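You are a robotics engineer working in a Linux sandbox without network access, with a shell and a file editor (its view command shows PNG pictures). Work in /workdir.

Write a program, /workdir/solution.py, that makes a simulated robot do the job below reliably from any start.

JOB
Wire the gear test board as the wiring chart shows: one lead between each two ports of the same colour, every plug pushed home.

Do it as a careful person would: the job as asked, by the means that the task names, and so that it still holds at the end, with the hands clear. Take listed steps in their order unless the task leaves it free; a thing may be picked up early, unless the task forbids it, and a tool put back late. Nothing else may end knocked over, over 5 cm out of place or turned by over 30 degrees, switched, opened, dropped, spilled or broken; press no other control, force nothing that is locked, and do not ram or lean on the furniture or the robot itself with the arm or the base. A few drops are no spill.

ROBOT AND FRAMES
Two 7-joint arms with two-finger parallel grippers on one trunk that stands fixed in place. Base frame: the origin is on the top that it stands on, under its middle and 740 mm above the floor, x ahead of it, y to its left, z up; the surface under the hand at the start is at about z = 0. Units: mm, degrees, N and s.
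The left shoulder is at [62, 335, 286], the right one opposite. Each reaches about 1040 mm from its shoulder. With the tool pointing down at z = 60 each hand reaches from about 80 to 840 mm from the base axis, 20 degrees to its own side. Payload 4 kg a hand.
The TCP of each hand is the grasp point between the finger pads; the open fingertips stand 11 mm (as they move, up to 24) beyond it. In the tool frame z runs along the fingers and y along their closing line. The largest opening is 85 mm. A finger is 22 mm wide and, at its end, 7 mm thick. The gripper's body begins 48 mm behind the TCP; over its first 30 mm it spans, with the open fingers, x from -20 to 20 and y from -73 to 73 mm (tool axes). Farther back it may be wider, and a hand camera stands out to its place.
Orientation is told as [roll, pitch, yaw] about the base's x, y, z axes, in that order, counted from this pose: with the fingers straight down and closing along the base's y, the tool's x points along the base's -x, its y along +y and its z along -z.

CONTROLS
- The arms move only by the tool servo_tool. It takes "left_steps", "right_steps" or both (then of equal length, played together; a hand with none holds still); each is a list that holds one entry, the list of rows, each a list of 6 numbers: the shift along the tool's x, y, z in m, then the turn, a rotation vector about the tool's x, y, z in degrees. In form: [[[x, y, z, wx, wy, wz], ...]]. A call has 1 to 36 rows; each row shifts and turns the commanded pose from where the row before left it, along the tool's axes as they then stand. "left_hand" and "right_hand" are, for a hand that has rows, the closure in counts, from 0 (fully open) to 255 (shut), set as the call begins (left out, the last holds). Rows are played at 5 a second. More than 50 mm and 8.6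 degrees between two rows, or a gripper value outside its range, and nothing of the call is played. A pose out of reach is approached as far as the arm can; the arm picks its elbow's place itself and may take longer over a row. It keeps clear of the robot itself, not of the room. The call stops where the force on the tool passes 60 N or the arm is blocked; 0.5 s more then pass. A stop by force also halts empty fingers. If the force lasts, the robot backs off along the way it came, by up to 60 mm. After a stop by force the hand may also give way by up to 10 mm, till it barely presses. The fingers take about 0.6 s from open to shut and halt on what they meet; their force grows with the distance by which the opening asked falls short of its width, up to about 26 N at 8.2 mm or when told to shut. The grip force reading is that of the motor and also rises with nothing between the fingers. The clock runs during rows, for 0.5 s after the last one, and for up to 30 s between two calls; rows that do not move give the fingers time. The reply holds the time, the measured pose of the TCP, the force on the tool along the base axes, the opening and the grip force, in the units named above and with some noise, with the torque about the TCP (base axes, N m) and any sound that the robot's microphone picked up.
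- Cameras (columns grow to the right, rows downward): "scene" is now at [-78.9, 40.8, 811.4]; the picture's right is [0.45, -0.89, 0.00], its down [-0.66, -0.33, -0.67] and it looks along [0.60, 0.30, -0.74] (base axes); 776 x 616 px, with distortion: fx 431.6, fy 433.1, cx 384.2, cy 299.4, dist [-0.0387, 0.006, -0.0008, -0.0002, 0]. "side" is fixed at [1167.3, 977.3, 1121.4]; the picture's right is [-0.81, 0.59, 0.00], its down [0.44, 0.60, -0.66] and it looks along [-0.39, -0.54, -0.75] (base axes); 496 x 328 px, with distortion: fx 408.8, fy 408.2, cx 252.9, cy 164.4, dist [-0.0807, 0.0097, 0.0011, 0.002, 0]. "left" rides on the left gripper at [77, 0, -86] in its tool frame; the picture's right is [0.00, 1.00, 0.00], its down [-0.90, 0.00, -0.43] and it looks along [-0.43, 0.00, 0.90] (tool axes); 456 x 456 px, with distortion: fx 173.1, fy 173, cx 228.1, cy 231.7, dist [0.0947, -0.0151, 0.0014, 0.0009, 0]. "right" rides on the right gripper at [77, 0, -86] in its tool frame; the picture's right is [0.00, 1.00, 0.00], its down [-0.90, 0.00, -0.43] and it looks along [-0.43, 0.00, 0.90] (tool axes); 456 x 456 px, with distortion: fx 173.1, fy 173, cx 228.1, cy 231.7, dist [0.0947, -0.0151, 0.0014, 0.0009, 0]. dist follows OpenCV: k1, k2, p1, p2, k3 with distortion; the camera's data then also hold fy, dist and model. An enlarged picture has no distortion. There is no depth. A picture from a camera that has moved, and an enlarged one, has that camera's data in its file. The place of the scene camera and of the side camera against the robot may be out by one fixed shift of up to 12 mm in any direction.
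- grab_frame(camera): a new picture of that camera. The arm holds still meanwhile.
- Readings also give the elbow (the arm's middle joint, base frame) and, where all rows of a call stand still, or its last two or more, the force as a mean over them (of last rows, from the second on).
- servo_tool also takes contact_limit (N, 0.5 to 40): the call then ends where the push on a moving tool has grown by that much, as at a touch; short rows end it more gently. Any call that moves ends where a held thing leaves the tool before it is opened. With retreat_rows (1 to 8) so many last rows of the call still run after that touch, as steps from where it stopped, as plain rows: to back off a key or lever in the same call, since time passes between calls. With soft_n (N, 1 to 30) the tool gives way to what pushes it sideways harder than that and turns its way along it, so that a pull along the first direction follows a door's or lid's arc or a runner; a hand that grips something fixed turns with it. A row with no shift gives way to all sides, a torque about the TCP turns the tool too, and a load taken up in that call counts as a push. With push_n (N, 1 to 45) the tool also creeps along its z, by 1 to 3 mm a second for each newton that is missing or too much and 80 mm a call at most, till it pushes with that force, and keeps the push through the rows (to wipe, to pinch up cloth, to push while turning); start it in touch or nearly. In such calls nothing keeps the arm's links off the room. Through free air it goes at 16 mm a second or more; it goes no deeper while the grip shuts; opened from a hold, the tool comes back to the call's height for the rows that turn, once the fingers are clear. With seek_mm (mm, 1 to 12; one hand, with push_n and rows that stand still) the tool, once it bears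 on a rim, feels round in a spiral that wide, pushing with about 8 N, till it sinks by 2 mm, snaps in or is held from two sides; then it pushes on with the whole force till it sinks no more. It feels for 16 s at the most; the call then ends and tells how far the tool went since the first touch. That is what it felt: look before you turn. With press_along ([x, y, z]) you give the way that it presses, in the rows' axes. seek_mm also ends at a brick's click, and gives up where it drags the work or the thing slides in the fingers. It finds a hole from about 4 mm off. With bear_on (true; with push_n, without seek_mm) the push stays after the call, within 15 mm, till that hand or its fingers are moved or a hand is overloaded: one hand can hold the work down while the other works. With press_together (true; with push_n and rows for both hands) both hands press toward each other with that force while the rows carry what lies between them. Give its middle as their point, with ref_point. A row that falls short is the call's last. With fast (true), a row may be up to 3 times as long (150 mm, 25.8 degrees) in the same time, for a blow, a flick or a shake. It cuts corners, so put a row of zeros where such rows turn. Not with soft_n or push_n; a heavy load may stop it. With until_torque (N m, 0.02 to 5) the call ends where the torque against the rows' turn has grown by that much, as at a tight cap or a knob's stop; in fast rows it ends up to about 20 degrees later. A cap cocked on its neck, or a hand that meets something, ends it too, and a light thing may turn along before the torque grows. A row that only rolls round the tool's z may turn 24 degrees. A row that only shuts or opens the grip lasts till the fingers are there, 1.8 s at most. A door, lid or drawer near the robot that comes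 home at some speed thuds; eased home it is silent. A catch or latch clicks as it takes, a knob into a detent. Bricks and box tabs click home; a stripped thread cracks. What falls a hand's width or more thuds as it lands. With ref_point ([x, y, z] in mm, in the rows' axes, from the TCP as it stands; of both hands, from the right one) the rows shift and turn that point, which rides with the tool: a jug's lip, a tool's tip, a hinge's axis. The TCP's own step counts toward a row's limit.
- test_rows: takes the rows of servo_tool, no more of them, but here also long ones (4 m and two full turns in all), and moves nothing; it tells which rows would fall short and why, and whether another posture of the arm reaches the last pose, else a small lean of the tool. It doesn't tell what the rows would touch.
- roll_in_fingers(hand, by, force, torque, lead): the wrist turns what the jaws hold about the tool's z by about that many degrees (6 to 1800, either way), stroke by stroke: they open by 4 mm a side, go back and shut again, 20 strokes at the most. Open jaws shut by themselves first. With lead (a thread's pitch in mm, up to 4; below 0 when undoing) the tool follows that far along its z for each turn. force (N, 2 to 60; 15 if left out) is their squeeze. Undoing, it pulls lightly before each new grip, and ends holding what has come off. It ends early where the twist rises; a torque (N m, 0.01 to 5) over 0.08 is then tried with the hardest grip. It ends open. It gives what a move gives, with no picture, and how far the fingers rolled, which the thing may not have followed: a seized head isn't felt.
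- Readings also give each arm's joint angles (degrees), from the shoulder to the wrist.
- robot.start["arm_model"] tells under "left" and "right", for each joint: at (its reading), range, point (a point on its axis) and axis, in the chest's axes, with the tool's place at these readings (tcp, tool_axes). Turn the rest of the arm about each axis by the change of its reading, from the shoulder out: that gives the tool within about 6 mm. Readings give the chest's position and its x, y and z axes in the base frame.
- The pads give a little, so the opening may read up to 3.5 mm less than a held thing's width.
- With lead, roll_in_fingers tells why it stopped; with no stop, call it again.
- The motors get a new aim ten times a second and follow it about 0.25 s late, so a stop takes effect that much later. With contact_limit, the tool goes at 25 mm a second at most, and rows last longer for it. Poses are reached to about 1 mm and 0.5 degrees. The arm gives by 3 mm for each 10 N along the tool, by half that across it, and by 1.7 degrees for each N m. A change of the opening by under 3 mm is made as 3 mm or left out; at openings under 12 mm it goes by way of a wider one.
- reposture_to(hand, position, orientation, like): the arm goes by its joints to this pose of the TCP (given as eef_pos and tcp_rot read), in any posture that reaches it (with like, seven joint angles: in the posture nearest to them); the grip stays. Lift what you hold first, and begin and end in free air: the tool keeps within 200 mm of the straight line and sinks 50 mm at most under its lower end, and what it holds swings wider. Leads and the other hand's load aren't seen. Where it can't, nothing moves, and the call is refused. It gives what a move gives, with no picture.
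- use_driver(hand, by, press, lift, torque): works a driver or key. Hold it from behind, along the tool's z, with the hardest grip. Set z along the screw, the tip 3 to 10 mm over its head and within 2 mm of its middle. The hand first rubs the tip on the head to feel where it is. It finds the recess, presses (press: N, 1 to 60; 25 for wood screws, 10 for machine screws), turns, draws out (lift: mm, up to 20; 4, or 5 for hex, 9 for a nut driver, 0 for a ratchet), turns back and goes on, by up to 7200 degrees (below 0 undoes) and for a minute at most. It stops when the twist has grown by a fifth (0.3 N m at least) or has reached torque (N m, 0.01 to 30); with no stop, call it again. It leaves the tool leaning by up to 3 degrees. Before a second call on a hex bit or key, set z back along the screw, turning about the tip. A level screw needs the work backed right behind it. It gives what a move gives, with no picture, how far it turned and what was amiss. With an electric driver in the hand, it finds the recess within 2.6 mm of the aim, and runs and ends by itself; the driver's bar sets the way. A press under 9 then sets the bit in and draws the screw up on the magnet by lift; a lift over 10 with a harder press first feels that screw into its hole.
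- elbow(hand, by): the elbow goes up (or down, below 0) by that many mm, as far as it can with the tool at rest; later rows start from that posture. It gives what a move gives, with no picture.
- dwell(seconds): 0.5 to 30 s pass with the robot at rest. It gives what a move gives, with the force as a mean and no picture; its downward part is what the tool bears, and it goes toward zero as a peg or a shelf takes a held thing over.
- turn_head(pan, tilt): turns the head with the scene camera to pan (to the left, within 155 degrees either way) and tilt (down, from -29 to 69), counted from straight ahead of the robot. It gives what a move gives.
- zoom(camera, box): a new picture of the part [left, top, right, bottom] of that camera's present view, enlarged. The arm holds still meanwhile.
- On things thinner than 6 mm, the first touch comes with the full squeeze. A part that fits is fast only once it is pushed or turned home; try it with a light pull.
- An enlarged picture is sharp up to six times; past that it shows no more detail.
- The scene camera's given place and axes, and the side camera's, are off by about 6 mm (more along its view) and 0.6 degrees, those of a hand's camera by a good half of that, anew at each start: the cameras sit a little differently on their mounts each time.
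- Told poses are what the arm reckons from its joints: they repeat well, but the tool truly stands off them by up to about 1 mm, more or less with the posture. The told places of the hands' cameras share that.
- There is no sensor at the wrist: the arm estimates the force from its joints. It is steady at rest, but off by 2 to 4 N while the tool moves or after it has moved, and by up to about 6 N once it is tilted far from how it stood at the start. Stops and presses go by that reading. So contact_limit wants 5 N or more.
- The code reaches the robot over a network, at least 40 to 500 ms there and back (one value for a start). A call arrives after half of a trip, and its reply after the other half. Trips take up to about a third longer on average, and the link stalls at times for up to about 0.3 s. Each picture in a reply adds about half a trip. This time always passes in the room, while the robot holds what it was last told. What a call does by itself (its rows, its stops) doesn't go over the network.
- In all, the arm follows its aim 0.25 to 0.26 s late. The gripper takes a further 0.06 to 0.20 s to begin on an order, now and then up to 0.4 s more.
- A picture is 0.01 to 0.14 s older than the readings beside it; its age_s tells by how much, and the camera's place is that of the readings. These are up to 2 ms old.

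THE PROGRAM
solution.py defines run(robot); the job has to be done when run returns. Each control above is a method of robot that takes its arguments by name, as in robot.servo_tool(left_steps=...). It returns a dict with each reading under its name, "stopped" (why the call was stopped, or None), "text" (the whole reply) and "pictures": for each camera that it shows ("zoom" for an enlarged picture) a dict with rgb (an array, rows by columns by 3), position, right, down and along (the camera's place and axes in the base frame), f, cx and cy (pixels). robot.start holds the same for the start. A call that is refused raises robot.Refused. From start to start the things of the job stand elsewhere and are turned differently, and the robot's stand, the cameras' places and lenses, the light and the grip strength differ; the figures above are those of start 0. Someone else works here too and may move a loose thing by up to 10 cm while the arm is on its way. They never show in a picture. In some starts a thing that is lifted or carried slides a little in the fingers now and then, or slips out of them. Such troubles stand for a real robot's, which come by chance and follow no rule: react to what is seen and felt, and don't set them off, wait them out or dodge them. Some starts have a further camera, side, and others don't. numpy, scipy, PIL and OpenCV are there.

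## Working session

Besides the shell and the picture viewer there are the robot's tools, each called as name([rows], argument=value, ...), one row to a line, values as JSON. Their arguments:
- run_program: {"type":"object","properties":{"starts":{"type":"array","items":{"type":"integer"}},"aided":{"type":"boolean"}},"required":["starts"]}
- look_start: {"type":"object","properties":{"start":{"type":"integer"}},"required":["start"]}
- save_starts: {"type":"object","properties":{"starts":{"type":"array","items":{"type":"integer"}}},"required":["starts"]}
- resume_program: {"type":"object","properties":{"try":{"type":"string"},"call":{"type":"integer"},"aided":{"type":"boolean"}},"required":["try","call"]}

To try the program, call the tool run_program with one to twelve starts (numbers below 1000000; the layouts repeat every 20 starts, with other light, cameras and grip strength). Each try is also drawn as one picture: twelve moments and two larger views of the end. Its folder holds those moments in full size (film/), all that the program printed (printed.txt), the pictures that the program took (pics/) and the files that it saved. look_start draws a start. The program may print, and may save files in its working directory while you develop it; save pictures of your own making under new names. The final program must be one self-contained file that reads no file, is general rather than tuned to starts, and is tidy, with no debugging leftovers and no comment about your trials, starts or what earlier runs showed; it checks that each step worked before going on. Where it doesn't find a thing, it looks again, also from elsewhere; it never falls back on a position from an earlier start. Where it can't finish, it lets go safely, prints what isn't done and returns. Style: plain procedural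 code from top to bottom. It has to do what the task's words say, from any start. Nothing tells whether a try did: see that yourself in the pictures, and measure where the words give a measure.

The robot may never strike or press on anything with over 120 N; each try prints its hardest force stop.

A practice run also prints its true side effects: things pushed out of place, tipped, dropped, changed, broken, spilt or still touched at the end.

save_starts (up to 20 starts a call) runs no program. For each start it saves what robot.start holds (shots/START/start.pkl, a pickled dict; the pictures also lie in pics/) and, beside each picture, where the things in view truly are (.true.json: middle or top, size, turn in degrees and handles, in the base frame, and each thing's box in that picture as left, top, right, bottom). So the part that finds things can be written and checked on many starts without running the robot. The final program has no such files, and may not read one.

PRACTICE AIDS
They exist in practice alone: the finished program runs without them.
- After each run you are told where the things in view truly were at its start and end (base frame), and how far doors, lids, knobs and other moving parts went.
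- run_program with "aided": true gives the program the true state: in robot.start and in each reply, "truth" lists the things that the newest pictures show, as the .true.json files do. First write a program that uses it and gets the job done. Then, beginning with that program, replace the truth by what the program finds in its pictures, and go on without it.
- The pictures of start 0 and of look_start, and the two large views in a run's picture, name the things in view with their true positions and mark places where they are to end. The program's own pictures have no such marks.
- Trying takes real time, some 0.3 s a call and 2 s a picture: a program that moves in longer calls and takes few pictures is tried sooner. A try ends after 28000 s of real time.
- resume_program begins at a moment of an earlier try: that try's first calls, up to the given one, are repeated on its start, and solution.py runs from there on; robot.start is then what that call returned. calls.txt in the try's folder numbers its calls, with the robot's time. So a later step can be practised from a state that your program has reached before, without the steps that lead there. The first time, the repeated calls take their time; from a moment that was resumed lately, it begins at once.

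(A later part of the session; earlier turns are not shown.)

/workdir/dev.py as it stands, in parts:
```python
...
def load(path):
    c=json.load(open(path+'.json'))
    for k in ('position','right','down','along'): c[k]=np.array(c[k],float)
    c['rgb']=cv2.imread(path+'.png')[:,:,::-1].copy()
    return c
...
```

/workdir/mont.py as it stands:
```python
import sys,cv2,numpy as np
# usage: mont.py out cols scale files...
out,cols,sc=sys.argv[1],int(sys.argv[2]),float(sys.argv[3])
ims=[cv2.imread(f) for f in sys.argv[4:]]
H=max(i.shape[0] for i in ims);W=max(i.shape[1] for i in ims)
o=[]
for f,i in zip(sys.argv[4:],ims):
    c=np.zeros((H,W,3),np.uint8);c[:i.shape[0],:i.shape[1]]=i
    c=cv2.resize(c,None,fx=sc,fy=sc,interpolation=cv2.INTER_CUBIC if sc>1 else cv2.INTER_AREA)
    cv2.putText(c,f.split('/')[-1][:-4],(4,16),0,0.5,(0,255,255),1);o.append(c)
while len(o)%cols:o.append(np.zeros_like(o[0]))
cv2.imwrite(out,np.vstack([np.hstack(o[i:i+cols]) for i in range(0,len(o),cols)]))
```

View /workdir/v/m.png

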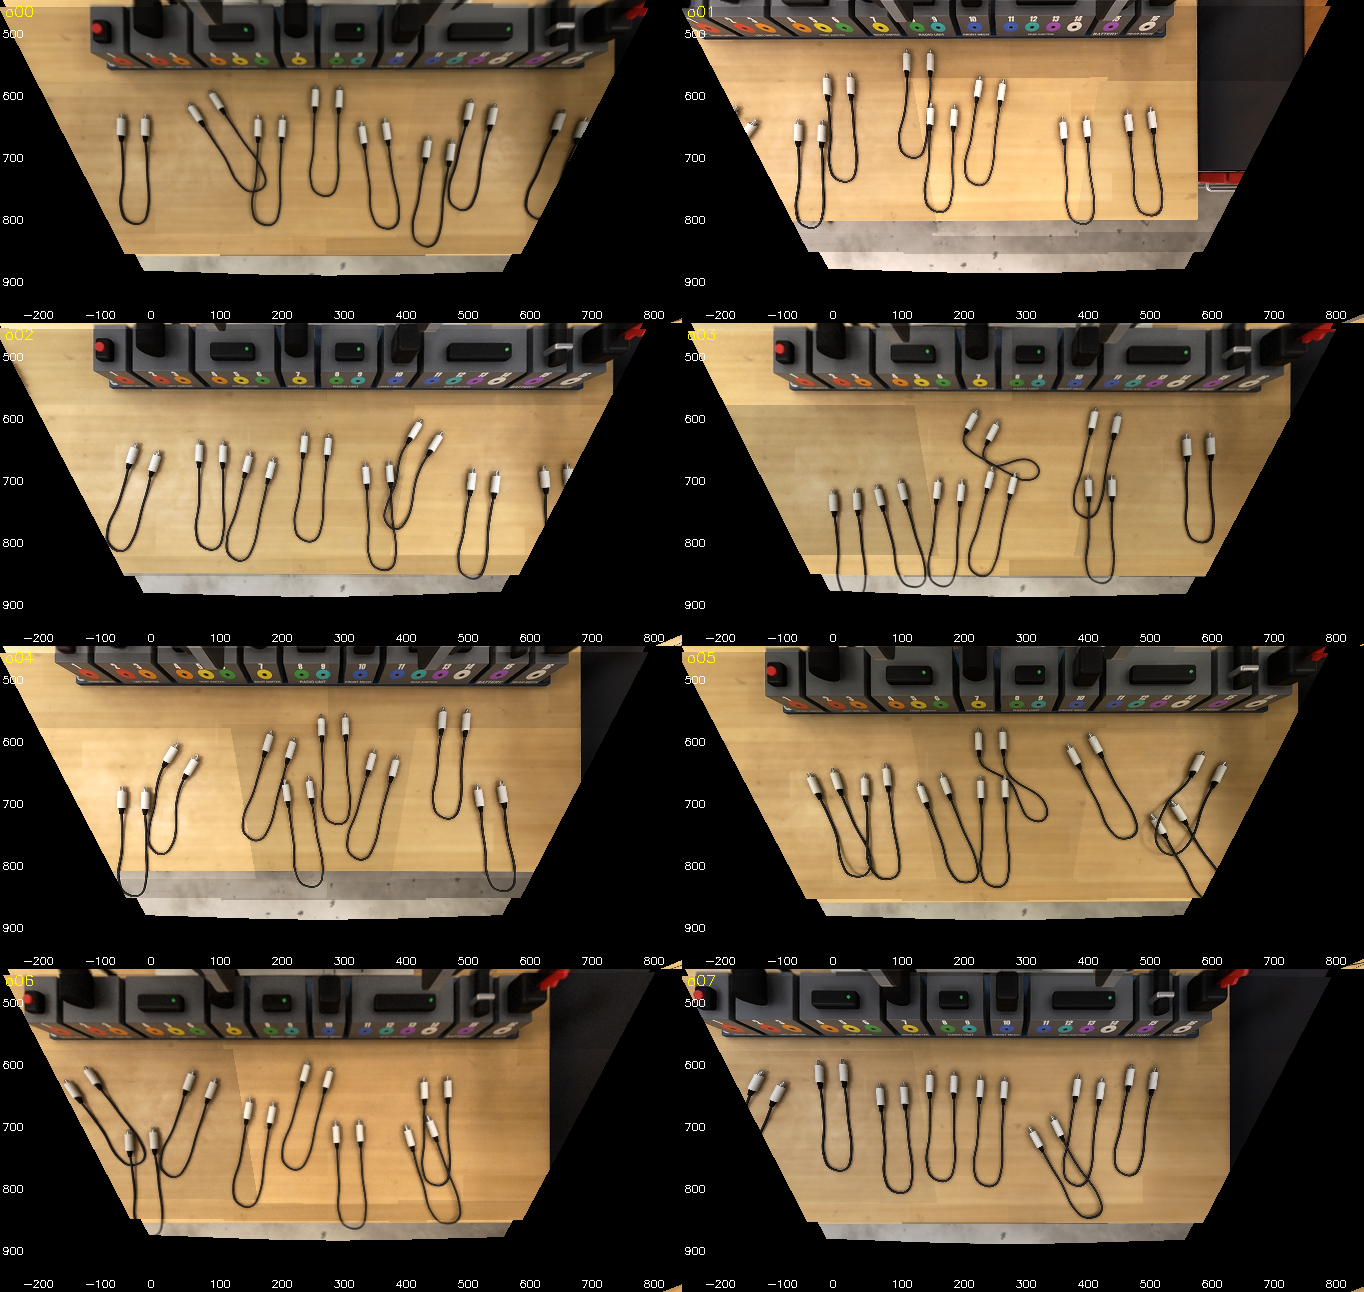

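View /workdir/v/m2.png

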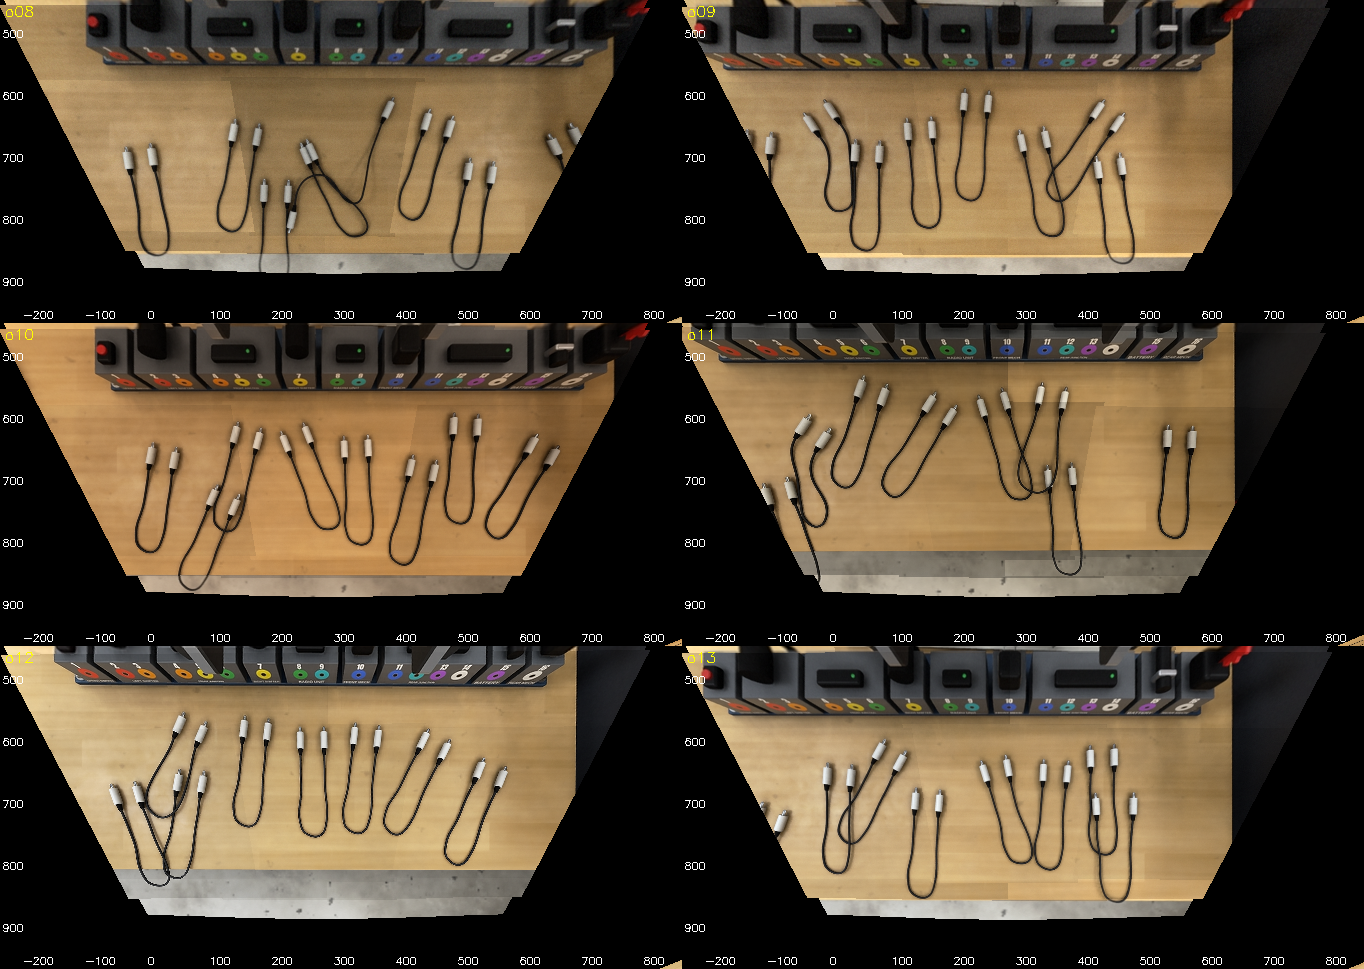

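View /workdir/v/m3.png

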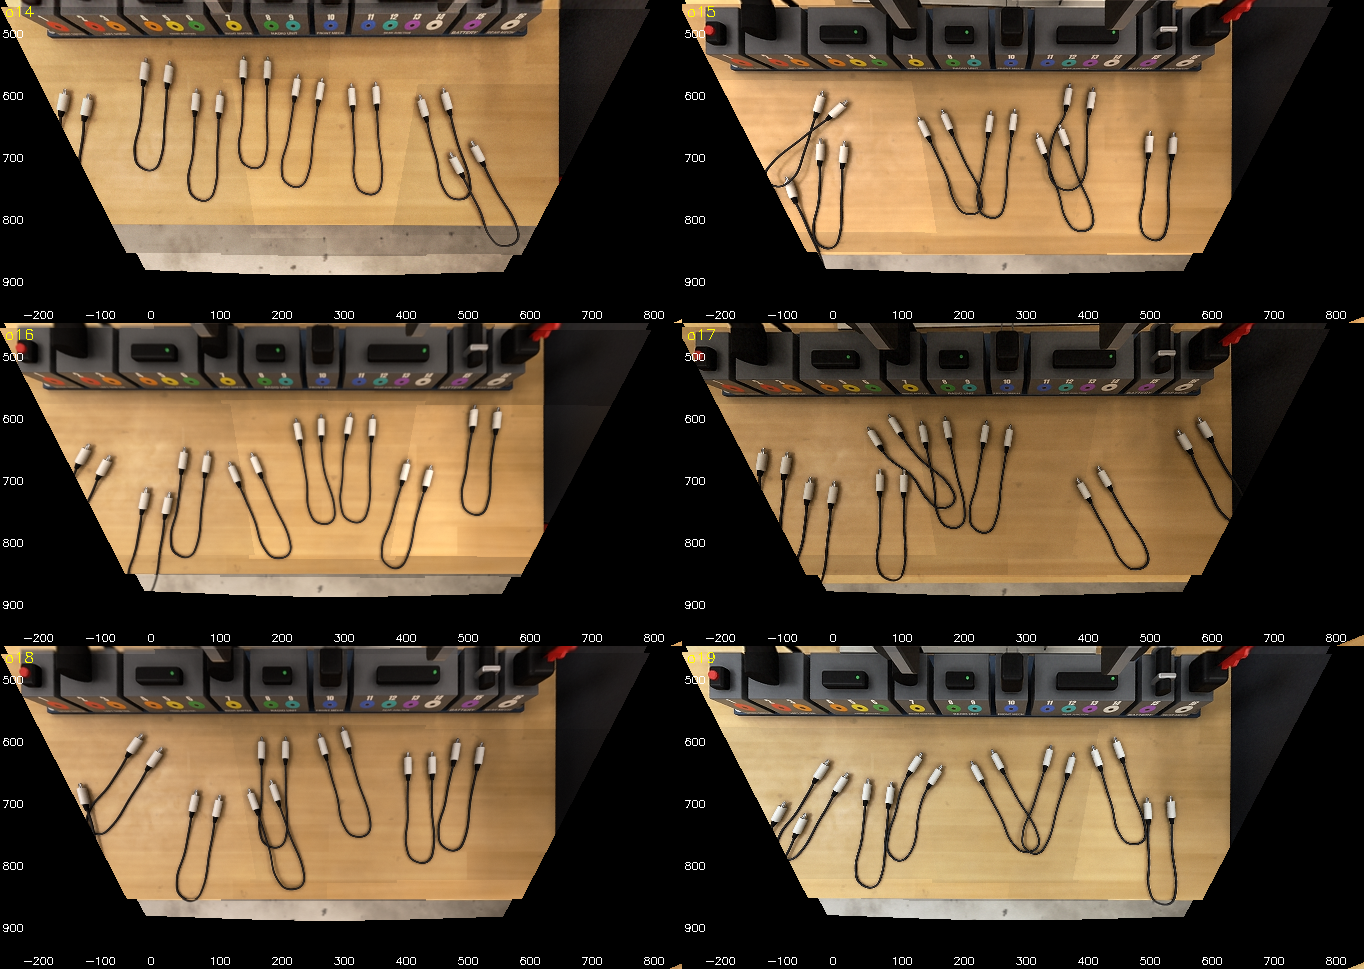

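```bash
cd /workdir; for r in 004 005; do echo == $r; ls runs/${r}_start0/pics | grep png | tr '\n' ' '; echo; cut -c1-150 runs/${r}_start0/printed.txt | head -70; done; ls runs/005_start0; python - <<'E'
import json
for s in range(20):
    t=json.load(open(f'shots/{s}/pics/000_scene.true.json'))['things']
    print(s,[x['centre'][2] for x in t if 'plug' in x['name']])
E
```

```text
== 004
000_left.png 000_right.png 000_scene.png 000_side.png 007_zoom.png 009_zoom.png 011_zoom.png 014_zoom.png 016_zoom.png 018_zoom.png 021_zoom.png 024_zoom.png 026_zoom.png 029_zoom.png 031_zoom.png 032_left.png 038_zoom.png 042_zoom.png 046_zoom.png 051_zoom.png 056_zoom.png 061_zoom.png 064_zoom.png 068_zoom.png 070_zoom.png 072_zoom.png 073_zoom.png 
 right 4.9 [450.6, -399.1, 400.0] [0.0, -0.1, 0.0] F [-2.2, 0.4, 0.1] T [-0.08, -0.47, -0.01] op 85.3 0.0 q [-48.8, 18.5, -56.1, 75.4, 15.3, 93.8, 175
 left 8.3 [560.9, 450.5, 339.5] [-0.2, -0.2, -90.1] F [-0.3, 1.4, -0.6] T [-0.28, -0.05, -0.04] op 85.3 0.1 q [3.5, 30.3, 32.7, 63.3, -15.9, 90.9, -64
 left 11.7 [619.6, 450.8, 249.8] [0.1, -0.1, -179.8] F [1.8, 0.4, -0.6] T [-0.12, 0.1, -0.03] op 85.3 0.1 q [-7.2, 38.7, 10.7, 61.6, -6.8, 80.3, 16.5]
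 left 13.8 [620.9, 580.1, 91.0] [0.2, -14.8, 179.8] F [2.0, 0.5, 0.3] T [0.2, 0.28, -0.25] op 85.3 0.0 q [-18.2, 65.0, 11.7, 38.6, -4.7, 90.4, 25.2] e
 left 15.9 [620.0, 469.6, 88.7] [-0.4, -14.9, -179.8] F [1.3, 0.4, -0.5] T [-0.11, 0.29, -0.14] op 85.3 0.1 q [-7.4, 59.2, 12.8, 52.4, -6.8, 83.5, 16.
 left 18.0 [619.9, 349.5, 90.4] [-0.1, -15.0, -179.9] F [2.0, 1.2, 0.6] T [-0.17, 0.22, -0.03] op 85.3 0.1 q [2.8, 57.0, 11.3, 57.1, -8.3, 81.7, 6.9] 
 left 20.0 [619.5, 230.4, 89.5] [0.0, -15.2, -179.9] F [2.2, 0.6, -1.1] T [-0.11, 0.34, -0.02] op 85.3 0.1 q [12.6, 58.1, 9.8, 54.5, -10.1, 83.1, -3.8
 left 22.0 [609.6, 119.9, 91.2] [-0.2, -9.9, 179.8] F [2.2, 0.0, -0.8] T [-0.05, 0.3, -0.23] op 85.3 0.0 q [23.1, 56.2, 9.3, 57.3, -10.7, 76.7, -13.6]
 left 24.8 [600.0, 349.9, 88.5] [0.4, -15.3, -134.9] F [1.6, -0.8, 0.0] T [0.22, 0.25, 0.02] op 85.3 0.1 q [0.5, 52.2, 16.9, 69.2, -22.9, 74.3, -24.6]
 left 28.6 [599.4, 260.2, 89.2] [-0.1, -15.2, 134.9] F [2.1, 1.9, 0.9] T [-0.16, 0.43, -0.05] op 85.3 0.1 q [14.2, 52.7, 4.6, 66.4, 5.1, 73.6, 32.2] e
 left 32.0 [633.5, 289.3, 119.4] [0.5, -25.4, 171.6] F [3.7, 1.7, -1.8] T [-0.1, 0.68, -0.06] op 85.3 0.1 q [6.3, 69.5, 9.1, 26.6, -6.3, 109.4, 6.3] e
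 left 35.2 [620.2, 299.6, 159.5] [0.1, 9.8, -180.0] F [0.6, 0.2, -0.1] T [-0.1, 0.16, -0.28] op 85.3 0.1 q [9.5, 35.0, 10.0, 87.2, -7.4, 48.6, 2.7] el
 left 37.5 [620.1, 300.7, 120.8] [0.1, 0.4, 179.9] F [1.6, 0.2, -2.3] T [-0.05, 0.22, -0.12] op 85.3 0.1 q [8.1, 43.4, 9.5, 77.9, -7.7, 59.0, 2.9] el 
raw left 40.1 [620.1, 300.6, 120.7] [0.1, 0.4, 179.9] F [1.6, 0.1, -2.2] T [-0.04, 0.23, -0.11] op 0.0 20.9 q [8.1, 43.4, 9.5, 77.9, -7.7, 58.9, 2.9] 
 left 42.3 [604.0, 295.0, 45.0] [-0.2, -0.2, 178.4] F [1.4, 0.7, 1.2] T [-0.1, 0.16, -0.04] op 22.9 0.0 q [8.3, 48.2, 8.2, 84.3, -8.0, 48.2, 4.1] el [
 left 45.0 [603.5, 295.3, 23.8] [-0.2, -0.2, 177.9] F [-0.1, 1.0, 0.5] T [0.0, -0.12, -0.06] op 22.9 0.0 q [8.0, 50.1, 7.7, 85.0, -8.1, 45.6, 4.7] el 
raw left 46.0 [603.7, 295.2, 25.0] [-0.2, -0.2, 177.9] F [1.0, 1.3, 0.3] T [-0.11, 0.04, -0.02] op 22.9 0.1 q [8.1, 50.0, 7.8, 85.0, -8.1, 45.7, 4.7] 
raw left 47.6 [603.9, 295.4, 24.9] [0.1, 0.0, 177.9] F [1.0, 0.6, 0.7] T [0.01, 0.17, -0.09] op 10.9 26.0 q [7.8, 50.0, 7.5, 85.1, -8.2, 45.4, 5.0] el
 left 49.4 [585.7, 289.7, 51.2] [-0.3, 0.0, 179.9] F [1.6, -0.1, -0.6] T [0.17, 0.23, -0.39] op 10.9 25.8 q [9.6, 45.8, 8.7, 88.5, -8.1, 46.3, 2.2] el
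 left 50.4 [586.1, 288.6, 51.8] [0.2, 0.2, 179.9] F [1.8, -0.2, -0.1] T [0.1, 0.24, -0.31] op 10.9 25.5 q [9.2, 45.7, 8.3, 88.6, -8.4, 46.1, 2.5] el [
raw left 52.1 [584.8, 289.3, 51.7] [0.1, 0.2, 179.9] F [2.0, 0.1, 0.3] T [0.2, 0.36, -0.24] op 10.9 25.4 q [9.2, 45.5, 8.3, 89.0, -8.4, 45.9, 2.6] el 
raw left 53.5 [583.1, 288.6, 51.4] [0.1, 0.1, 179.9] F [1.8, 0.0, 0.6] T [0.22, 0.41, -0.16] op 10.9 25.6 q [9.2, 45.4, 8.3, 89.3, -8.4, 45.7, 2.5] el
raw left 54.9 [581.9, 289.3, 51.4] [0.1, 0.2, 179.9] F [1.7, -0.2, 0.4] T [0.28, 0.14, -0.02] op 10.9 25.7 q [9.2, 45.3, 8.2, 89.6, -8.4, 45.5, 2.6] e
raw left 56.6 [579.6, 289.1, 52.0] [0.1, 0.2, 179.9] F [2.5, 0.0, 0.4] T [0.15, 0.36, -0.24] op 10.9 25.7 q [9.3, 45.0, 8.2, 90.1, -8.4, 45.3, 2.6] el
raw left 58.0 [578.7, 288.6, 51.8] [0.1, 0.2, 179.9] F [2.6, -0.1, 0.7] T [0.12, 0.4, -0.25] op 10.9 25.5 q [9.3, 45.0, 8.2, 90.3, -8.4, 45.2, 2.5] el
raw left 59.4 [577.5, 289.0, 51.6] [0.1, 0.2, 179.9] F [2.0, 0.1, 0.9] T [0.12, 0.28, -0.22] op 10.9 25.7 q [9.3, 44.8, 8.2, 90.6, -8.4, 45.0, 2.6] el
raw left 61.1 [576.5, 289.3, 51.6] [0.1, 0.3, 179.9] F [4.2, 0.5, 0.4] T [0.14, 0.31, -0.32] op 10.9 25.8 q [9.3, 44.7, 8.2, 91.0, -8.4, 44.6, 2.6] el
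raw left 62.5 [576.4, 289.3, 51.7] [0.1, 0.6, 179.9] F [6.9, 0.1, -1.3] T [0.12, 0.21, -0.28] op 10.9 25.9 q [9.3, 44.5, 8.2, 91.4, -8.4, 44.1, 2.6] e
raw left 63.9 [576.3, 289.3, 51.9] [0.1, 1.0, 179.9] F [9.6, 0.3, -2.7] T [0.09, 0.02, -0.29] op 10.9 26.0 q [9.3, 44.3, 8.2, 91.9, -8.4, 43.5, 2.6] e
raw left 65.7 [576.2, 289.3, 52.0] [0.1, 1.1, 179.9] F [10.9, 0.7, -3.4] T [0.11, -0.01, -0.3] op 10.9 25.7 q [9.4, 44.2, 8.2, 92.1, -8.4, 43.2, 2.6] 
raw left 67.1 [576.2, 289.3, 52.1] [0.1, 1.4, 180.0] F [12.7, 0.4, -4.7] T [0.11, -0.1, -0.26] op 10.9 26.0 q [9.3, 44.0, 8.2, 92.4, -8.4, 42.8, 2.7] 
raw left 68.5 [576.1, 289.3, 52.1] [0.1, 1.5, 179.9] F [13.8, 1.1, -3.6] T [0.09, -0.11, -0.28] op 10.9 26.1 q [9.4, 44.0, 8.2, 92.5, -8.4, 42.7, 2.6]
raw left 70.2 [575.8, 289.4, 52.2] [0.1, 1.9, 180.0] F [17.9, 0.7, -4.7] T [0.19, -0.26, -0.35] op 10.9 26.1 q [9.4, 43.8, 8.2, 93.0, -8.4, 42.0, 2.6]
raw left 71.6 [575.7, 289.5, 52.3] [0.2, 2.1, 180.0] F [19.8, 0.1, -6.0] T [0.2, -0.32, -0.29] op 10.9 25.7 q [9.4, 43.6, 8.1, 93.3, -8.5, 41.6, 2.7] 
raw left 73.4 [575.7, 289.5, 52.2] [0.1, 1.9, 180.0] F [17.9, 0.8, -5.5] T [0.22, -0.28, -0.25] op 10.9 26.1 q [9.4, 43.7, 8.2, 93.0, -8.4, 41.9, 2.6]
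raw left 75.4 [575.4, 289.4, 52.7] [0.1, 1.9, 180.0] F [1.5, 0.7, 0.4] T [0.06, 0.18, -0.27] op 21.6 0.0 q [9.4, 43.7, 8.1, 93.0, -8.4, 42.0, 2.6] el 
raw left 77.4 [566.6, 289.4, 91.4] [0.1, 0.1, 179.9] F [0.6, -0.1, -0.8] T [0.07, 0.02, -0.2] op 21.6 0.0 q [9.7, 40.1, 8.6, 91.3, -7.5, 49.1, 1.9] el
 left 79.6 [640.8, 300.4, 199.6] [0.1, 0.1, 179.9] F [1.5, 1.0, -0.2] T [-0.28, 0.18, -0.25] op 85.3 0.0 q [7.3, 41.7, 9.4, 65.3, -6.6, 73.4, 1.6] el 
== 005
000_left.png 000_right.png 000_scene.png 000_side.png 012_zoom.png 017_zoom.png 023_zoom.png 029_zoom.png 035_zoom.png 041_zoom.png 047_zoom.png 050_zoom.png 052_zoom.png 060_zoom.png 066_zoom.png 069_zoom.png 072_zoom.png 075_zoom.png 077_zoom.png 084_zoom.png 090_zoom.png 093_zoom.png 096_zoom.png 098_zoom.png 101_zoom.png 102_zoom.png 
 right 4.9 [450.0, -399.5, 399.3] [0.0, -0.1, 0.0] F [-1.3, 2.1, 0.5] T [-0.34, -0.25, 0.0] op 85.3 0.0 q [-49.0, 18.4, -56.0, 75.6, 15.1, 93.6, 175.3
 left 8.3 [560.2, 451.1, 339.4] [0.1, -0.1, -90.1] F [-0.1, 1.5, -0.6] T [-0.28, -0.04, -0.09] op 85.3 0.1 q [3.7, 29.9, 32.7, 63.9, -15.7, 90.2, -64.
 left 11.7 [620.1, 399.6, 200.6] [0.1, 0.0, 180.0] F [3.1, 0.8, -0.5] T [-0.13, 0.38, -0.19] op 85.3 0.0 q [-2.4, 39.3, 9.4, 69.7, -6.4, 71.5, 11.7] e
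 left 13.7 [603.6, 294.5, 89.8] [-0.1, -0.2, 178.3] F [0.9, 0.6, 0.1] T [-0.12, 0.16, -0.21] op 22.9 0.0 q [8.9, 44.3, 9.1, 82.6, -7.7, 53.9, 4.0] el 
 left 14.9 [604.7, 295.0, 32.3] [0.0, -0.1, 177.9] F [0.7, -0.9, 1.0] T [0.21, 0.17, -0.24] op 22.9 0.1 q [8.1, 49.4, 8.0, 84.7, -8.4, 46.6, 5.0] el [
 left 16.9 [603.4, 294.6, 23.9] [0.0, -0.2, 177.9] F [-0.2, -1.0, 1.2] T [0.23, -0.04, -0.19] op 22.9 0.0 q [8.1, 50.1, 7.9, 85.1, -8.5, 45.5, 5.1] el
raw left 17.8 [603.5, 294.8, 25.1] [0.0, -0.1, 177.9] F [0.6, -1.2, 0.2] T [0.34, 0.07, -0.26] op 22.9 0.0 q [8.1, 50.0, 7.9, 85.1, -8.5, 45.6, 5.1] e
raw left 19.6 [603.6, 295.0, 25.0] [-0.3, 0.3, 177.9] F [-0.1, -1.5, 0.5] T [0.12, -0.12, -0.29] op 10.9 25.7 q [8.3, 49.8, 8.1, 85.6, -8.4, 44.8, 4.9
 left 21.2 [603.9, 295.4, 70.0] [0.4, 0.0, 177.9] F [1.5, 1.5, -1.3] T [-0.25, 0.13, -0.26] op 10.9 25.9 q [7.9, 45.9, 8.0, 83.7, -8.0, 51.0, 4.9] el 
 left 22.2 [586.5, 289.7, 69.4] [0.0, 0.2, -179.9] F [2.1, 0.4, -1.5] T [0.07, 0.41, -0.29] op 10.9 26.3 q [9.6, 44.1, 8.9, 88.0, -8.2, 48.4, 2.2] el 
 left 23.3 [585.9, 289.8, 49.4] [0.0, -0.1, -179.9] F [-0.3, 1.2, -0.4] T [-0.26, -0.13, -0.16] op 10.9 25.9 q [9.3, 46.1, 8.5, 88.4, -8.4, 46.3, 2.4]
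 left 24.3 [585.8, 289.9, 49.2] [-0.1, -0.1, -179.9] F [-0.2, 1.2, -0.4] T [-0.27, -0.14, -0.16] op 10.9 25.9 q [9.3, 46.1, 8.5, 88.4, -8.4, 46.3, 2.4
raw left 26.1 [583.4, 290.1, 49.2] [-0.1, -0.1, -179.9] F [0.0, 1.0, 0.4] T [-0.02, 0.0, -0.18] op 10.9 25.8 q [9.3, 45.8, 8.5, 89.0, -8.4, 46.0, 2.4]
raw left 27.5 [582.1, 290.7, 48.8] [-0.1, -0.1, -179.9] F [0.3, 1.0, -0.2] T [0.11, -0.12, -0.17] op 10.9 25.8 q [9.3, 45.7, 8.5, 89.3, -8.4, 45.8, 2.
raw left 28.9 [579.3, 290.5, 48.6] [0.0, -0.1, -179.9] F [0.4, 1.0, -0.1] T [0.09, 0.0, -0.08] op 10.9 25.7 q [9.3, 45.5, 8.5, 89.9, -8.4, 45.4, 2.5] 
raw left 30.2 [578.0, 289.9, 49.5] [-0.1, -0.1, -179.9] F [1.3, 1.2, -0.5] T [-0.1, 0.25, -0.19] op 10.9 25.8 q [9.4, 45.3, 8.5, 90.2, -8.4, 45.3, 2.4
raw left 32.0 [576.2, 290.5, 49.2] [-0.1, 0.0, -179.9] F [3.2, 1.2, -0.2] T [0.07, -0.09, -0.16] op 10.9 26.4 q [9.4, 45.0, 8.5, 90.8, -8.4, 44.8, 2.5
raw left 33.4 [575.2, 290.2, 49.5] [-0.1, 0.1, -179.9] F [5.4, 1.1, -0.8] T [0.08, -0.05, -0.11] op 10.9 25.6 q [9.4, 44.9, 8.4, 91.1, -8.4, 44.5, 2.5
raw left 34.8 [574.9, 290.1, 49.8] [0.0, 0.5, -179.9] F [8.7, 0.2, -2.7] T [0.15, -0.04, -0.11] op 10.9 25.6 q [9.4, 44.6, 8.4, 91.6, -8.5, 43.9, 2.5]
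raw left 36.2 [574.3, 289.7, 49.8] [0.0, 0.7, -179.9] F [10.6, -0.3, -3.9] T [0.15, -0.09, -0.18] op 10.9 26.1 q [9.5, 44.4, 8.3, 92.1, -8.5, 43.3, 2.
raw left 37.9 [573.1, 289.6, 49.8] [0.1, 0.9, -179.9] F [12.0, -0.8, -4.1] T [0.15, -0.16, -0.2] op 10.9 26.0 q [9.5, 44.2, 8.3, 92.6, -8.5, 42.9, 2.5
raw left 39.3 [572.7, 289.6, 49.8] [0.0, 1.1, -179.9] F [13.7, -0.4, -3.2] T [0.21, -0.17, -0.16] op 10.9 25.6 q [9.5, 44.1, 8.3, 92.8, -8.5, 42.6, 2.
raw left 40.7 [572.0, 289.4, 49.7] [0.1, 1.4, -179.9] F [17.4, -0.4, -4.3] T [0.2, -0.24, -0.2] op 10.9 25.6 q [9.6, 43.9, 8.3, 93.4, -8.5, 42.0, 2.5]
raw left 42.1 [571.6, 289.4, 49.8] [0.0, 1.6, -179.9] F [19.2, 0.0, -5.2] T [0.2, -0.22, -0.22] op 10.9 25.8 q [9.6, 43.7, 8.3, 93.7, -8.5, 41.6, 2.5]
raw left 43.9 [568.9, 289.5, 49.9] [0.1, 1.5, -179.9] F [17.8, -0.4, -5.2] T [0.15, -0.24, 0.0] op 10.9 25.7 q [9.6, 43.5, 8.3, 94.2, -8.5, 41.4, 2.5]
raw left 45.3 [567.0, 289.3, 49.8] [0.1, 1.4, -179.9] F [17.7, -1.0, -5.4] T [0.06, -0.18, -0.12] op 10.9 25.7 q [9.6, 43.4, 8.2, 94.5, -8.5, 41.3, 2.
raw left 46.7 [566.9, 289.2, 49.9] [0.1, 1.6, -179.9] F [22.0, -0.6, -6.6] T [0.06, -0.15, -0.15] op 10.9 26.1 q [9.6, 43.3, 8.2, 94.6, -8.5, 41.0, 2.
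raw left 48.1 [566.8, 289.2, 50.0] [0.1, 1.9, -179.9] F [26.3, -0.8, -8.3] T [0.07, -0.25, -0.15] op 10.9 25.5 q [9.6, 43.1, 8.2, 95.1, -8.5, 40.4, 2.
raw left 49.8 [566.5, 289.4, 50.1] [0.1, 2.1, -179.9] F [27.3, -1.5, -9.1] T [0.12, -0.3, -0.14] op 10.9 26.1 q [9.6, 43.0, 8.2, 95.5, -8.6, 40.0, 2.6
raw left 51.2 [564.9, 289.4, 50.2] [0.1, 2.3, -179.9] F [28.0, -0.6, -9.5] T [0.13, -0.22, -0.09] op 10.9 25.7 q [9.7, 42.8, 8.2, 95.9, -8.5, 39.7, 2.
raw left 53.2 [565.6, 289.3, 49.5] [0.1, -0.1, -179.9] F [0.6, -1.7, -0.4] T [0.05, -0.07, -0.12] op 10.9 25.6 q [9.5, 44.0, 8.2, 93.1, -8.4, 43.6, 2.
raw left 54.8 [565.7, 290.8, 49.4] [0.1, -0.1, -179.9] F [0.4, 1.1, -0.7] T [-0.05, 0.04, 0.11] op 21.6 0.1 q [9.3, 44.1, 8.2, 93.0, -8.4, 43.7, 2.6] 
raw left 56.8 [565.8, 290.2, 89.3] [0.1, 0.0, -179.9] F [1.5, 0.8, 0.3] T [0.08, 0.27, -0.14] op 21.6 0.1 q [9.7, 40.2, 8.7, 91.4, -7.6, 48.9, 1.9] el
 left 58.9 [640.0, 290.1, 199.1] [0.0, -0.2, -179.8] F [1.3, 0.2, -0.3] T [-0.03, 0.18, -0.12] op 21.6 0.0 q [8.4, 41.9, 9.5, 65.0, -6.6, 73.8, 0.4] e
 left 61.3 [602.6, 255.7, 90.2] [-0.1, 0.2, 177.5] F [1.8, 0.2, 0.2] T [0.09, 0.28, 0.0] op 24.4 0.2 q [12.2, 44.3, 7.8, 82.3, -6.6, 53.6, -0.2] el [3
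 left 62.4 [603.6, 256.3, 31.6] [-0.3, -0.4, 178.1] F [1.1, 0.8, 0.7] T [-0.11, 0.12, -0.1] op 24.4 0.0 q [11.9, 50.0, 7.3, 83.5, -7.2, 47.5, -0.3] el
 left 64.1 [602.9, 256.1, 23.9] [0.1, -0.1, 178.1] F [0.7, 0.7, 1.9] T [-0.11, 0.17, 0.0] op 24.4 0.0 q [11.4, 50.4, 6.9, 84.3, -7.5, 45.9, 0.2] el [3
raw left 65.1 [603.0, 256.3, 24.6] [0.1, -0.1, 178.0] F [0.9, 1.7, 0.7] T [-0.22, 0.26, -0.08] op 24.4 0.0 q [11.4, 50.3, 6.8, 84.3, -7.5, 46.0, 0.2] 
raw left 66.9 [603.0, 256.3, 24.7] [0.2, -0.1, 178.0] F [0.9, 1.6, 0.8] T [-0.23, 0.26, -0.08] op 10.9 25.7 q [11.4, 50.3, 6.8, 84.3, -7.5, 46.0, 0.2]
 left 68.5 [602.6, 255.0, 69.1] [-0.1, 0.1, 178.1] F [1.2, 1.6, 0.2] T [-0.12, 0.12, -0.22] op 10.9 25.9 q [12.1, 46.1, 7.4, 83.2, -6.7, 51.0, -0.7] e
 left 69.9 [586.0, 180.8, 69.2] [0.0, 0.2, 180.0] F [1.5, 0.6, -1.3] T [-0.13, 0.29, -0.24] op 10.9 25.8 q [20.4, 46.0, 8.2, 83.6, -7.4, 50.7, -10.0] 
 left 71.0 [581.4, 179.0, 49.1] [0.0, 0.0, 180.0] F [1.6, 1.0, 0.4] T [-0.17, 0.34, -0.03] op 10.9 26.1 q [20.5, 47.5, 7.8, 85.0, -7.7, 48.0, -10.0] e
 left 72.0 [580.8, 180.4, 49.3] [0.0, 0.0, 180.0] F [2.6, 1.2, -0.7] T [-0.15, 0.35, -0.1] op 10.9 25.7 q [20.4, 47.4, 7.8, 85.2, -7.7, 47.9, -9.9] el
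raw left 90.0 [572.7, 179.6, 50.4] [0.2, 0.3, -179.9] F [4.7, -1.7, 0.0] T [0.19, 0.17, -0.08] op 10.9 26.5 q [20.6, 46.3, 7.4, 87.4, -7.5, 46.4, -10.
raw left 91.8 [572.7, 179.6, 50.3] [0.2, 0.2, -179.9] F [4.8, -1.2, 0.2] T [0.19, 0.14, -0.1] op 10.9 25.8 q [20.5, 46.4, 7.4, 87.3, -7.6, 46.5, -10.2
raw left 93.6 [570.6, 179.7, 48.3] [0.2, 0.3, -179.9] F [1.9, -0.1, -0.5] T [0.08, 0.27, -0.22] op 21.6 0.0 q [20.5, 46.3, 7.3, 87.9, -7.6, 46.0, -10.
raw left 95.6 [569.7, 179.5, 88.8] [0.9, 0.0, -179.9] F [0.0, 0.9, -0.3] T [-0.14, -0.04, -0.33] op 21.6 0.1 q [20.1, 42.6, 7.2, 86.4, -7.4, 51.2, -10
 left 97.8 [640.5, 180.0, 199.2] [0.0, -0.2, 179.6] F [1.4, 1.2, -2.4] T [-0.29, 0.01, -0.31] op 21.6 0.0 q [18.0, 44.5, 8.2, 59.7, -6.0, 76.3, -10.3]
 left 99.8 [651.5, 203.4, 90.5] [0.1, 0.1, 176.3] F [0.3, 1.0, 0.0] T [-0.06, -0.11, -0.21] op 21.6 0.0 q [15.0, 51.1, 6.5, 67.4, -5.9, 61.7, -4.4] el
 left 101.1 [651.2, 203.3, 31.3] [-0.2, 0.2, 175.7] F [2.7, 0.5, 1.2] T [-0.02, 0.32, -0.08] op 21.6 0.1 q [15.1, 55.6, 6.2, 69.9, -6.0, 54.6, -3.9] e
 left 102.8 [651.0, 203.7, 27.0] [-0.2, 0.1, 176.2] F [2.4, 1.1, 2.7] T [-0.3, 0.4, 0.03] op 21.6 0.1 q [15.1, 56.0, 6.2, 70.0, -6.1, 54.2, -4.2] el [
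raw left 103.8 [650.9, 203.7, 27.2] [-0.2, 0.2, 176.2] F [2.7, 1.0, 1.8] T [-0.31, 0.38, 0.04] op 21.6 0.1 q [15.1, 56.0, 6.2, 70.1, -6.1, 54.1, -4.3]
raw left 105.5 [650.7, 203.5, 27.4] [-0.2, 0.1, 176.2] F [1.9, 0.4, 1.6] T [-0.28, 0.44, -0.06] op 10.9 25.9 q [15.1, 56.0, 6.2, 70.1, -6.1, 54.2, -4.
 left 107.1 [651.2, 204.7, 71.4] [0.3, 0.0, 175.7] F [1.3, 0.9, -2.0] T [-0.21, 0.21, -0.22] op 10.9 25.8 q [14.6, 52.5, 6.0, 68.3, -5.8, 59.4, -3.7] 
 left 108.5 [585.8, 147.4, 72.0] [0.0, 0.0, -179.9] F [0.6, 1.8, -0.2] T [-0.13, -0.15, -0.24] op 10.9 25.6 q [23.1, 46.9, 7.3, 80.8, -6.7, 52.7, -14.
 left 109.7 [580.9, 148.5, 51.7] [0.0, -0.1, -179.9] F [0.3, 0.6, 0.2] T [0.16, 0.02, -0.04] op 10.9 25.4 q [23.0, 48.2, 6.9, 82.7, -6.9, 49.6, -13.9]
 left 110.6 [581.7, 147.6, 52.0] [0.0, 0.0, -179.9] F [0.4, 0.2, 0.3] T [0.07, 0.04, -0.04] op 10.9 25.4 q [23.1, 48.2, 7.0, 82.5, -6.9, 49.7, -14.0] 
raw left 116.3 [560.4, 148.9, 60.1] [1.0, 6.1, -179.5] F [1.5, 0.7, -0.9] T [-0.16, -0.1, -0.28] op 0.0 21.0 q [25.2, 42.4, 7.5, 94.4, -6.3, 37.6, -15
raw left 117.5 [560.4, 149.3, 60.1] [1.0, 5.8, -179.4] F [1.3, 0.7, -0.1] T [-0.14, -0.1, -0.29] op 0.0 21.0 q [25.1, 42.5, 7.5, 94.2, -6.4, 37.8, -15
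raw left 119.2 [560.5, 149.2, 60.1] [1.0, 5.9, -179.4] F [1.0, 1.0, -0.4] T [-0.19, -0.13, -0.26] op 22.1 0.0 q [25.1, 42.5, 7.5, 94.2, -6.4, 37.8, -1
raw left 121.2 [556.4, 149.9, 99.4] [1.0, 5.9, -179.4] F [0.0, 1.7, 0.0] T [-0.38, 0.02, -0.38] op 22.1 0.0 q [25.6, 38.4, 8.0, 93.4, -5.7, 42.8, -16.
 left 123.4 [640.2, 150.5, 199.6] [-0.2, -0.2, -179.9] F [0.2, 0.1, 0.7] T [-0.07, -0.08, -0.18] op 22.1 0.1 q [20.6, 45.8, 8.1, 57.3, -5.8, 77.6, -13
calls.txt
film
film.png
pics
printed.txt
solution.py
0 [6.0, 6.0, 6.0, 6.0, 6.0, 5.0, 6.0, 6.0, 6.0, 6.0]
1 [6.0, 6.0, 6.0, 6.0, 6.0, 6.0, 6.0, 6.0, 6.0, 6.0]
2 [6.0, 6.0, 6.0, 6.0, 6.0, 6.0, 6.0, 6.0, 6.0, 6.0]
3 [6.0, 6.0, 6.0, 6.0, 6.0, 6.0, 6.0, 6.0, 6.0, 6.0]
4 [6.0, 6.0, 6.0, 6.0, 6.0, 6.0, 6.0, 6.0, 6.0, 6.0]
5 [5.0, 5.0, 5.0, 6.0, 6.0, 6.0, 6.0, 6.0, 6.0, 6.0]
6 [6.0, 6.0, 6.0, 6.0, 6.0, 6.0, 6.0, 6.0, 6.0, 6.0]
7 [6.0, 6.0, 6.0, 6.0, 6.0, 6.0, 6.0, 6.0, 6.0, 6.0]
8 [6.0, 6.0, 6.0, 6.0, 6.0, 6.0, 5.0, 6.0, 6.0, 5.0]
9 [6.0, 6.0, 6.0, 6.0, 6.0, 6.0, 6.0, 6.0, 6.0, 6.0]
10 [6.0, 6.0, 6.0, 6.0, 6.0, 6.0, 6.0, 6.0, 6.0, 6.0]
11 [5.0, 5.0, 6.0, 6.0, 6.0, 6.0, 6.0, 6.0, 6.0, 6.0]
12 [5.0, 6.0, 5.0, 6.0, 6.0, 6.0, 6.0, 6.0, 6.0, 6.0]
13 [6.0, 6.0, 5.0, 6.0, 6.0, 6.0, 6.0, 6.0, 6.0, 6.0]
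14 [6.0, 6.0, 6.0, 6.0, 6.0, 6.0, 6.0, 6.0, 6.0, 6.0]
15 [6.0, 6.0, 6.0, 6.0, 5.0, 6.0, 5.0, 5.0, 5.0, 6.0]
16 [6.0, 6.0, 6.0, 6.0, 6.0, 6.0, 6.0, 6.0, 6.0, 6.0]
17 [6.0, 6.0, 6.0, 6.0, 6.0, 6.0, 6.0, 5.0, 6.0, 6.0]
18 [6.0, 6.0, 6.0, 6.0, 6.0, 6.0, 6.0, 6.0, 6.0, 6.0]
19 [6.0, 6.0, 6.0, 6.0, 6.0, 6.0, 6.0, 6.0, 6.0, 6.0]
```

```bash
cd /workdir; python mont.py v/m.png 3 1 runs/005_start0/pics/0{12,17,23,29,35,41,47,50,52}_zoom.png
```

```text
(no output)
```

View /workdir/v/m.png

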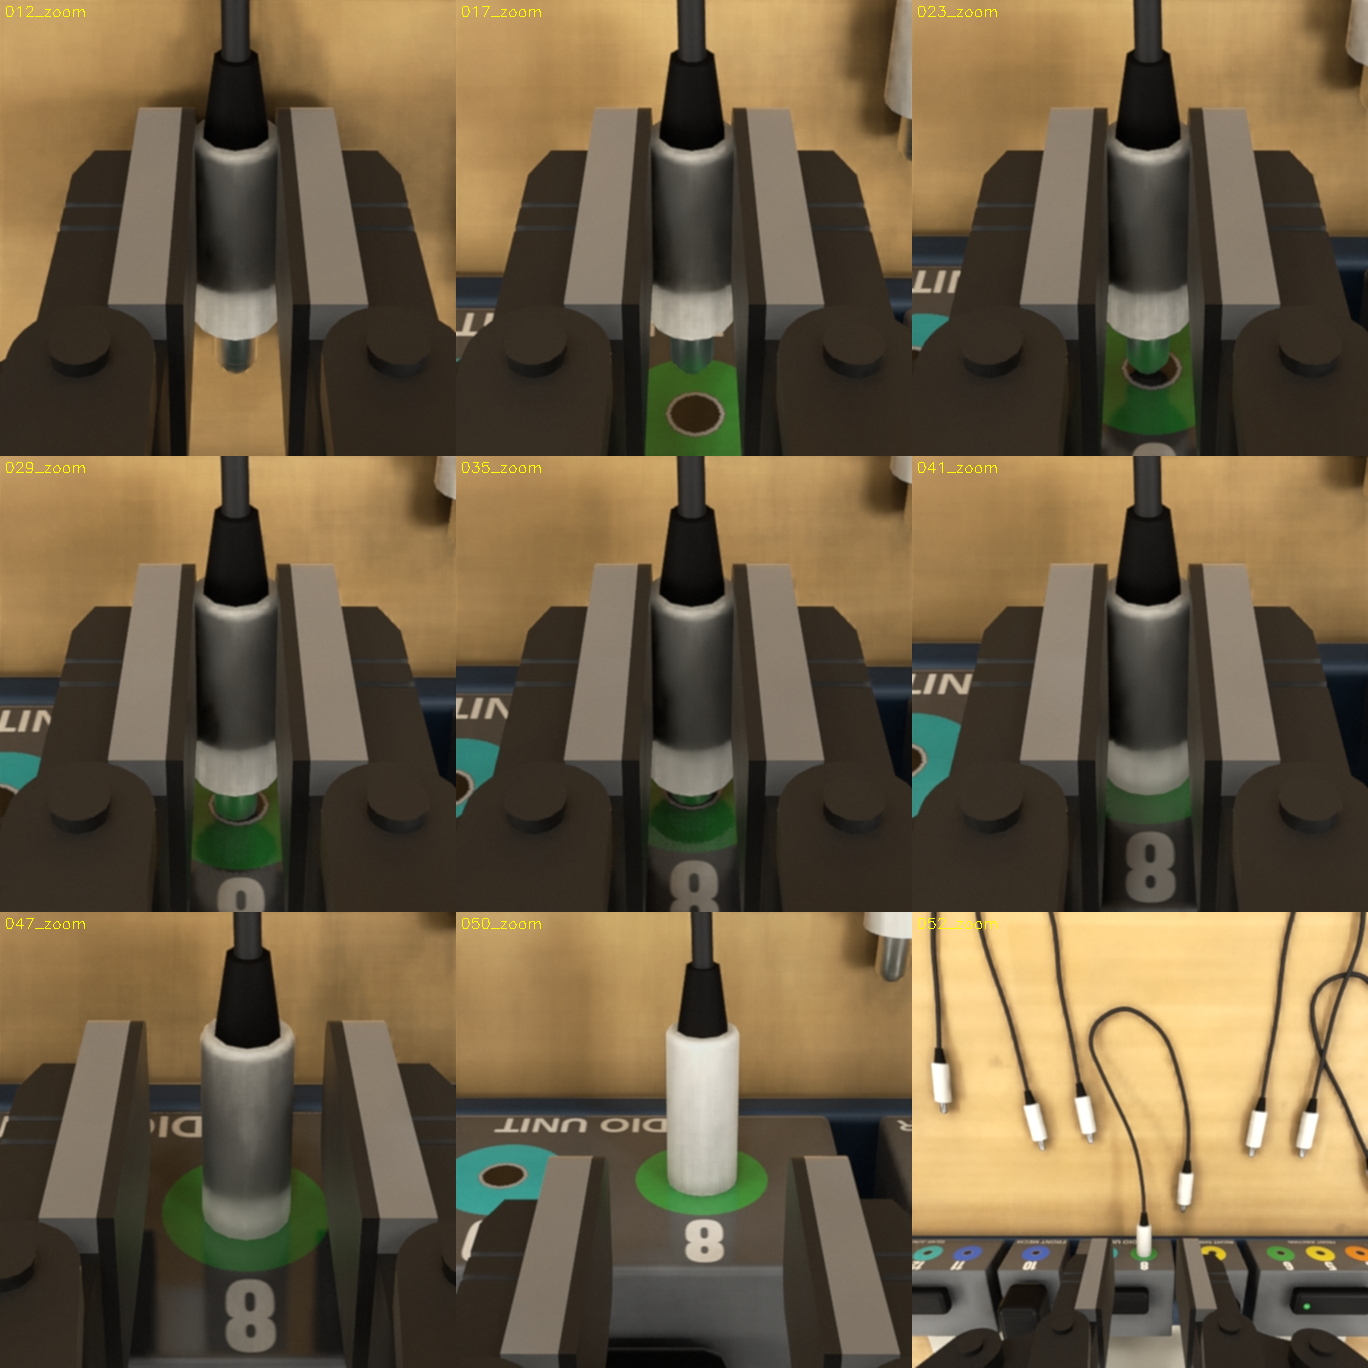

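```bash
cd /workdir; python - <<'E'
import cv2,numpy as np
a=cv2.imread('runs/007_start1/pics/007_left.png');b=cv2.imread('shots/1/pics/000_scene.png')
a=cv2.resize(a,(912,912),interpolation=cv2.INTER_CUBIC)
cv2.imwrite('v/a.png',a);cv2.imwrite('v/b.png',cv2.resize(b,None,fx=1.6,fy=1.6,interpolation=cv2.INTER_CUBIC))
E
```

```text
(no output)
```

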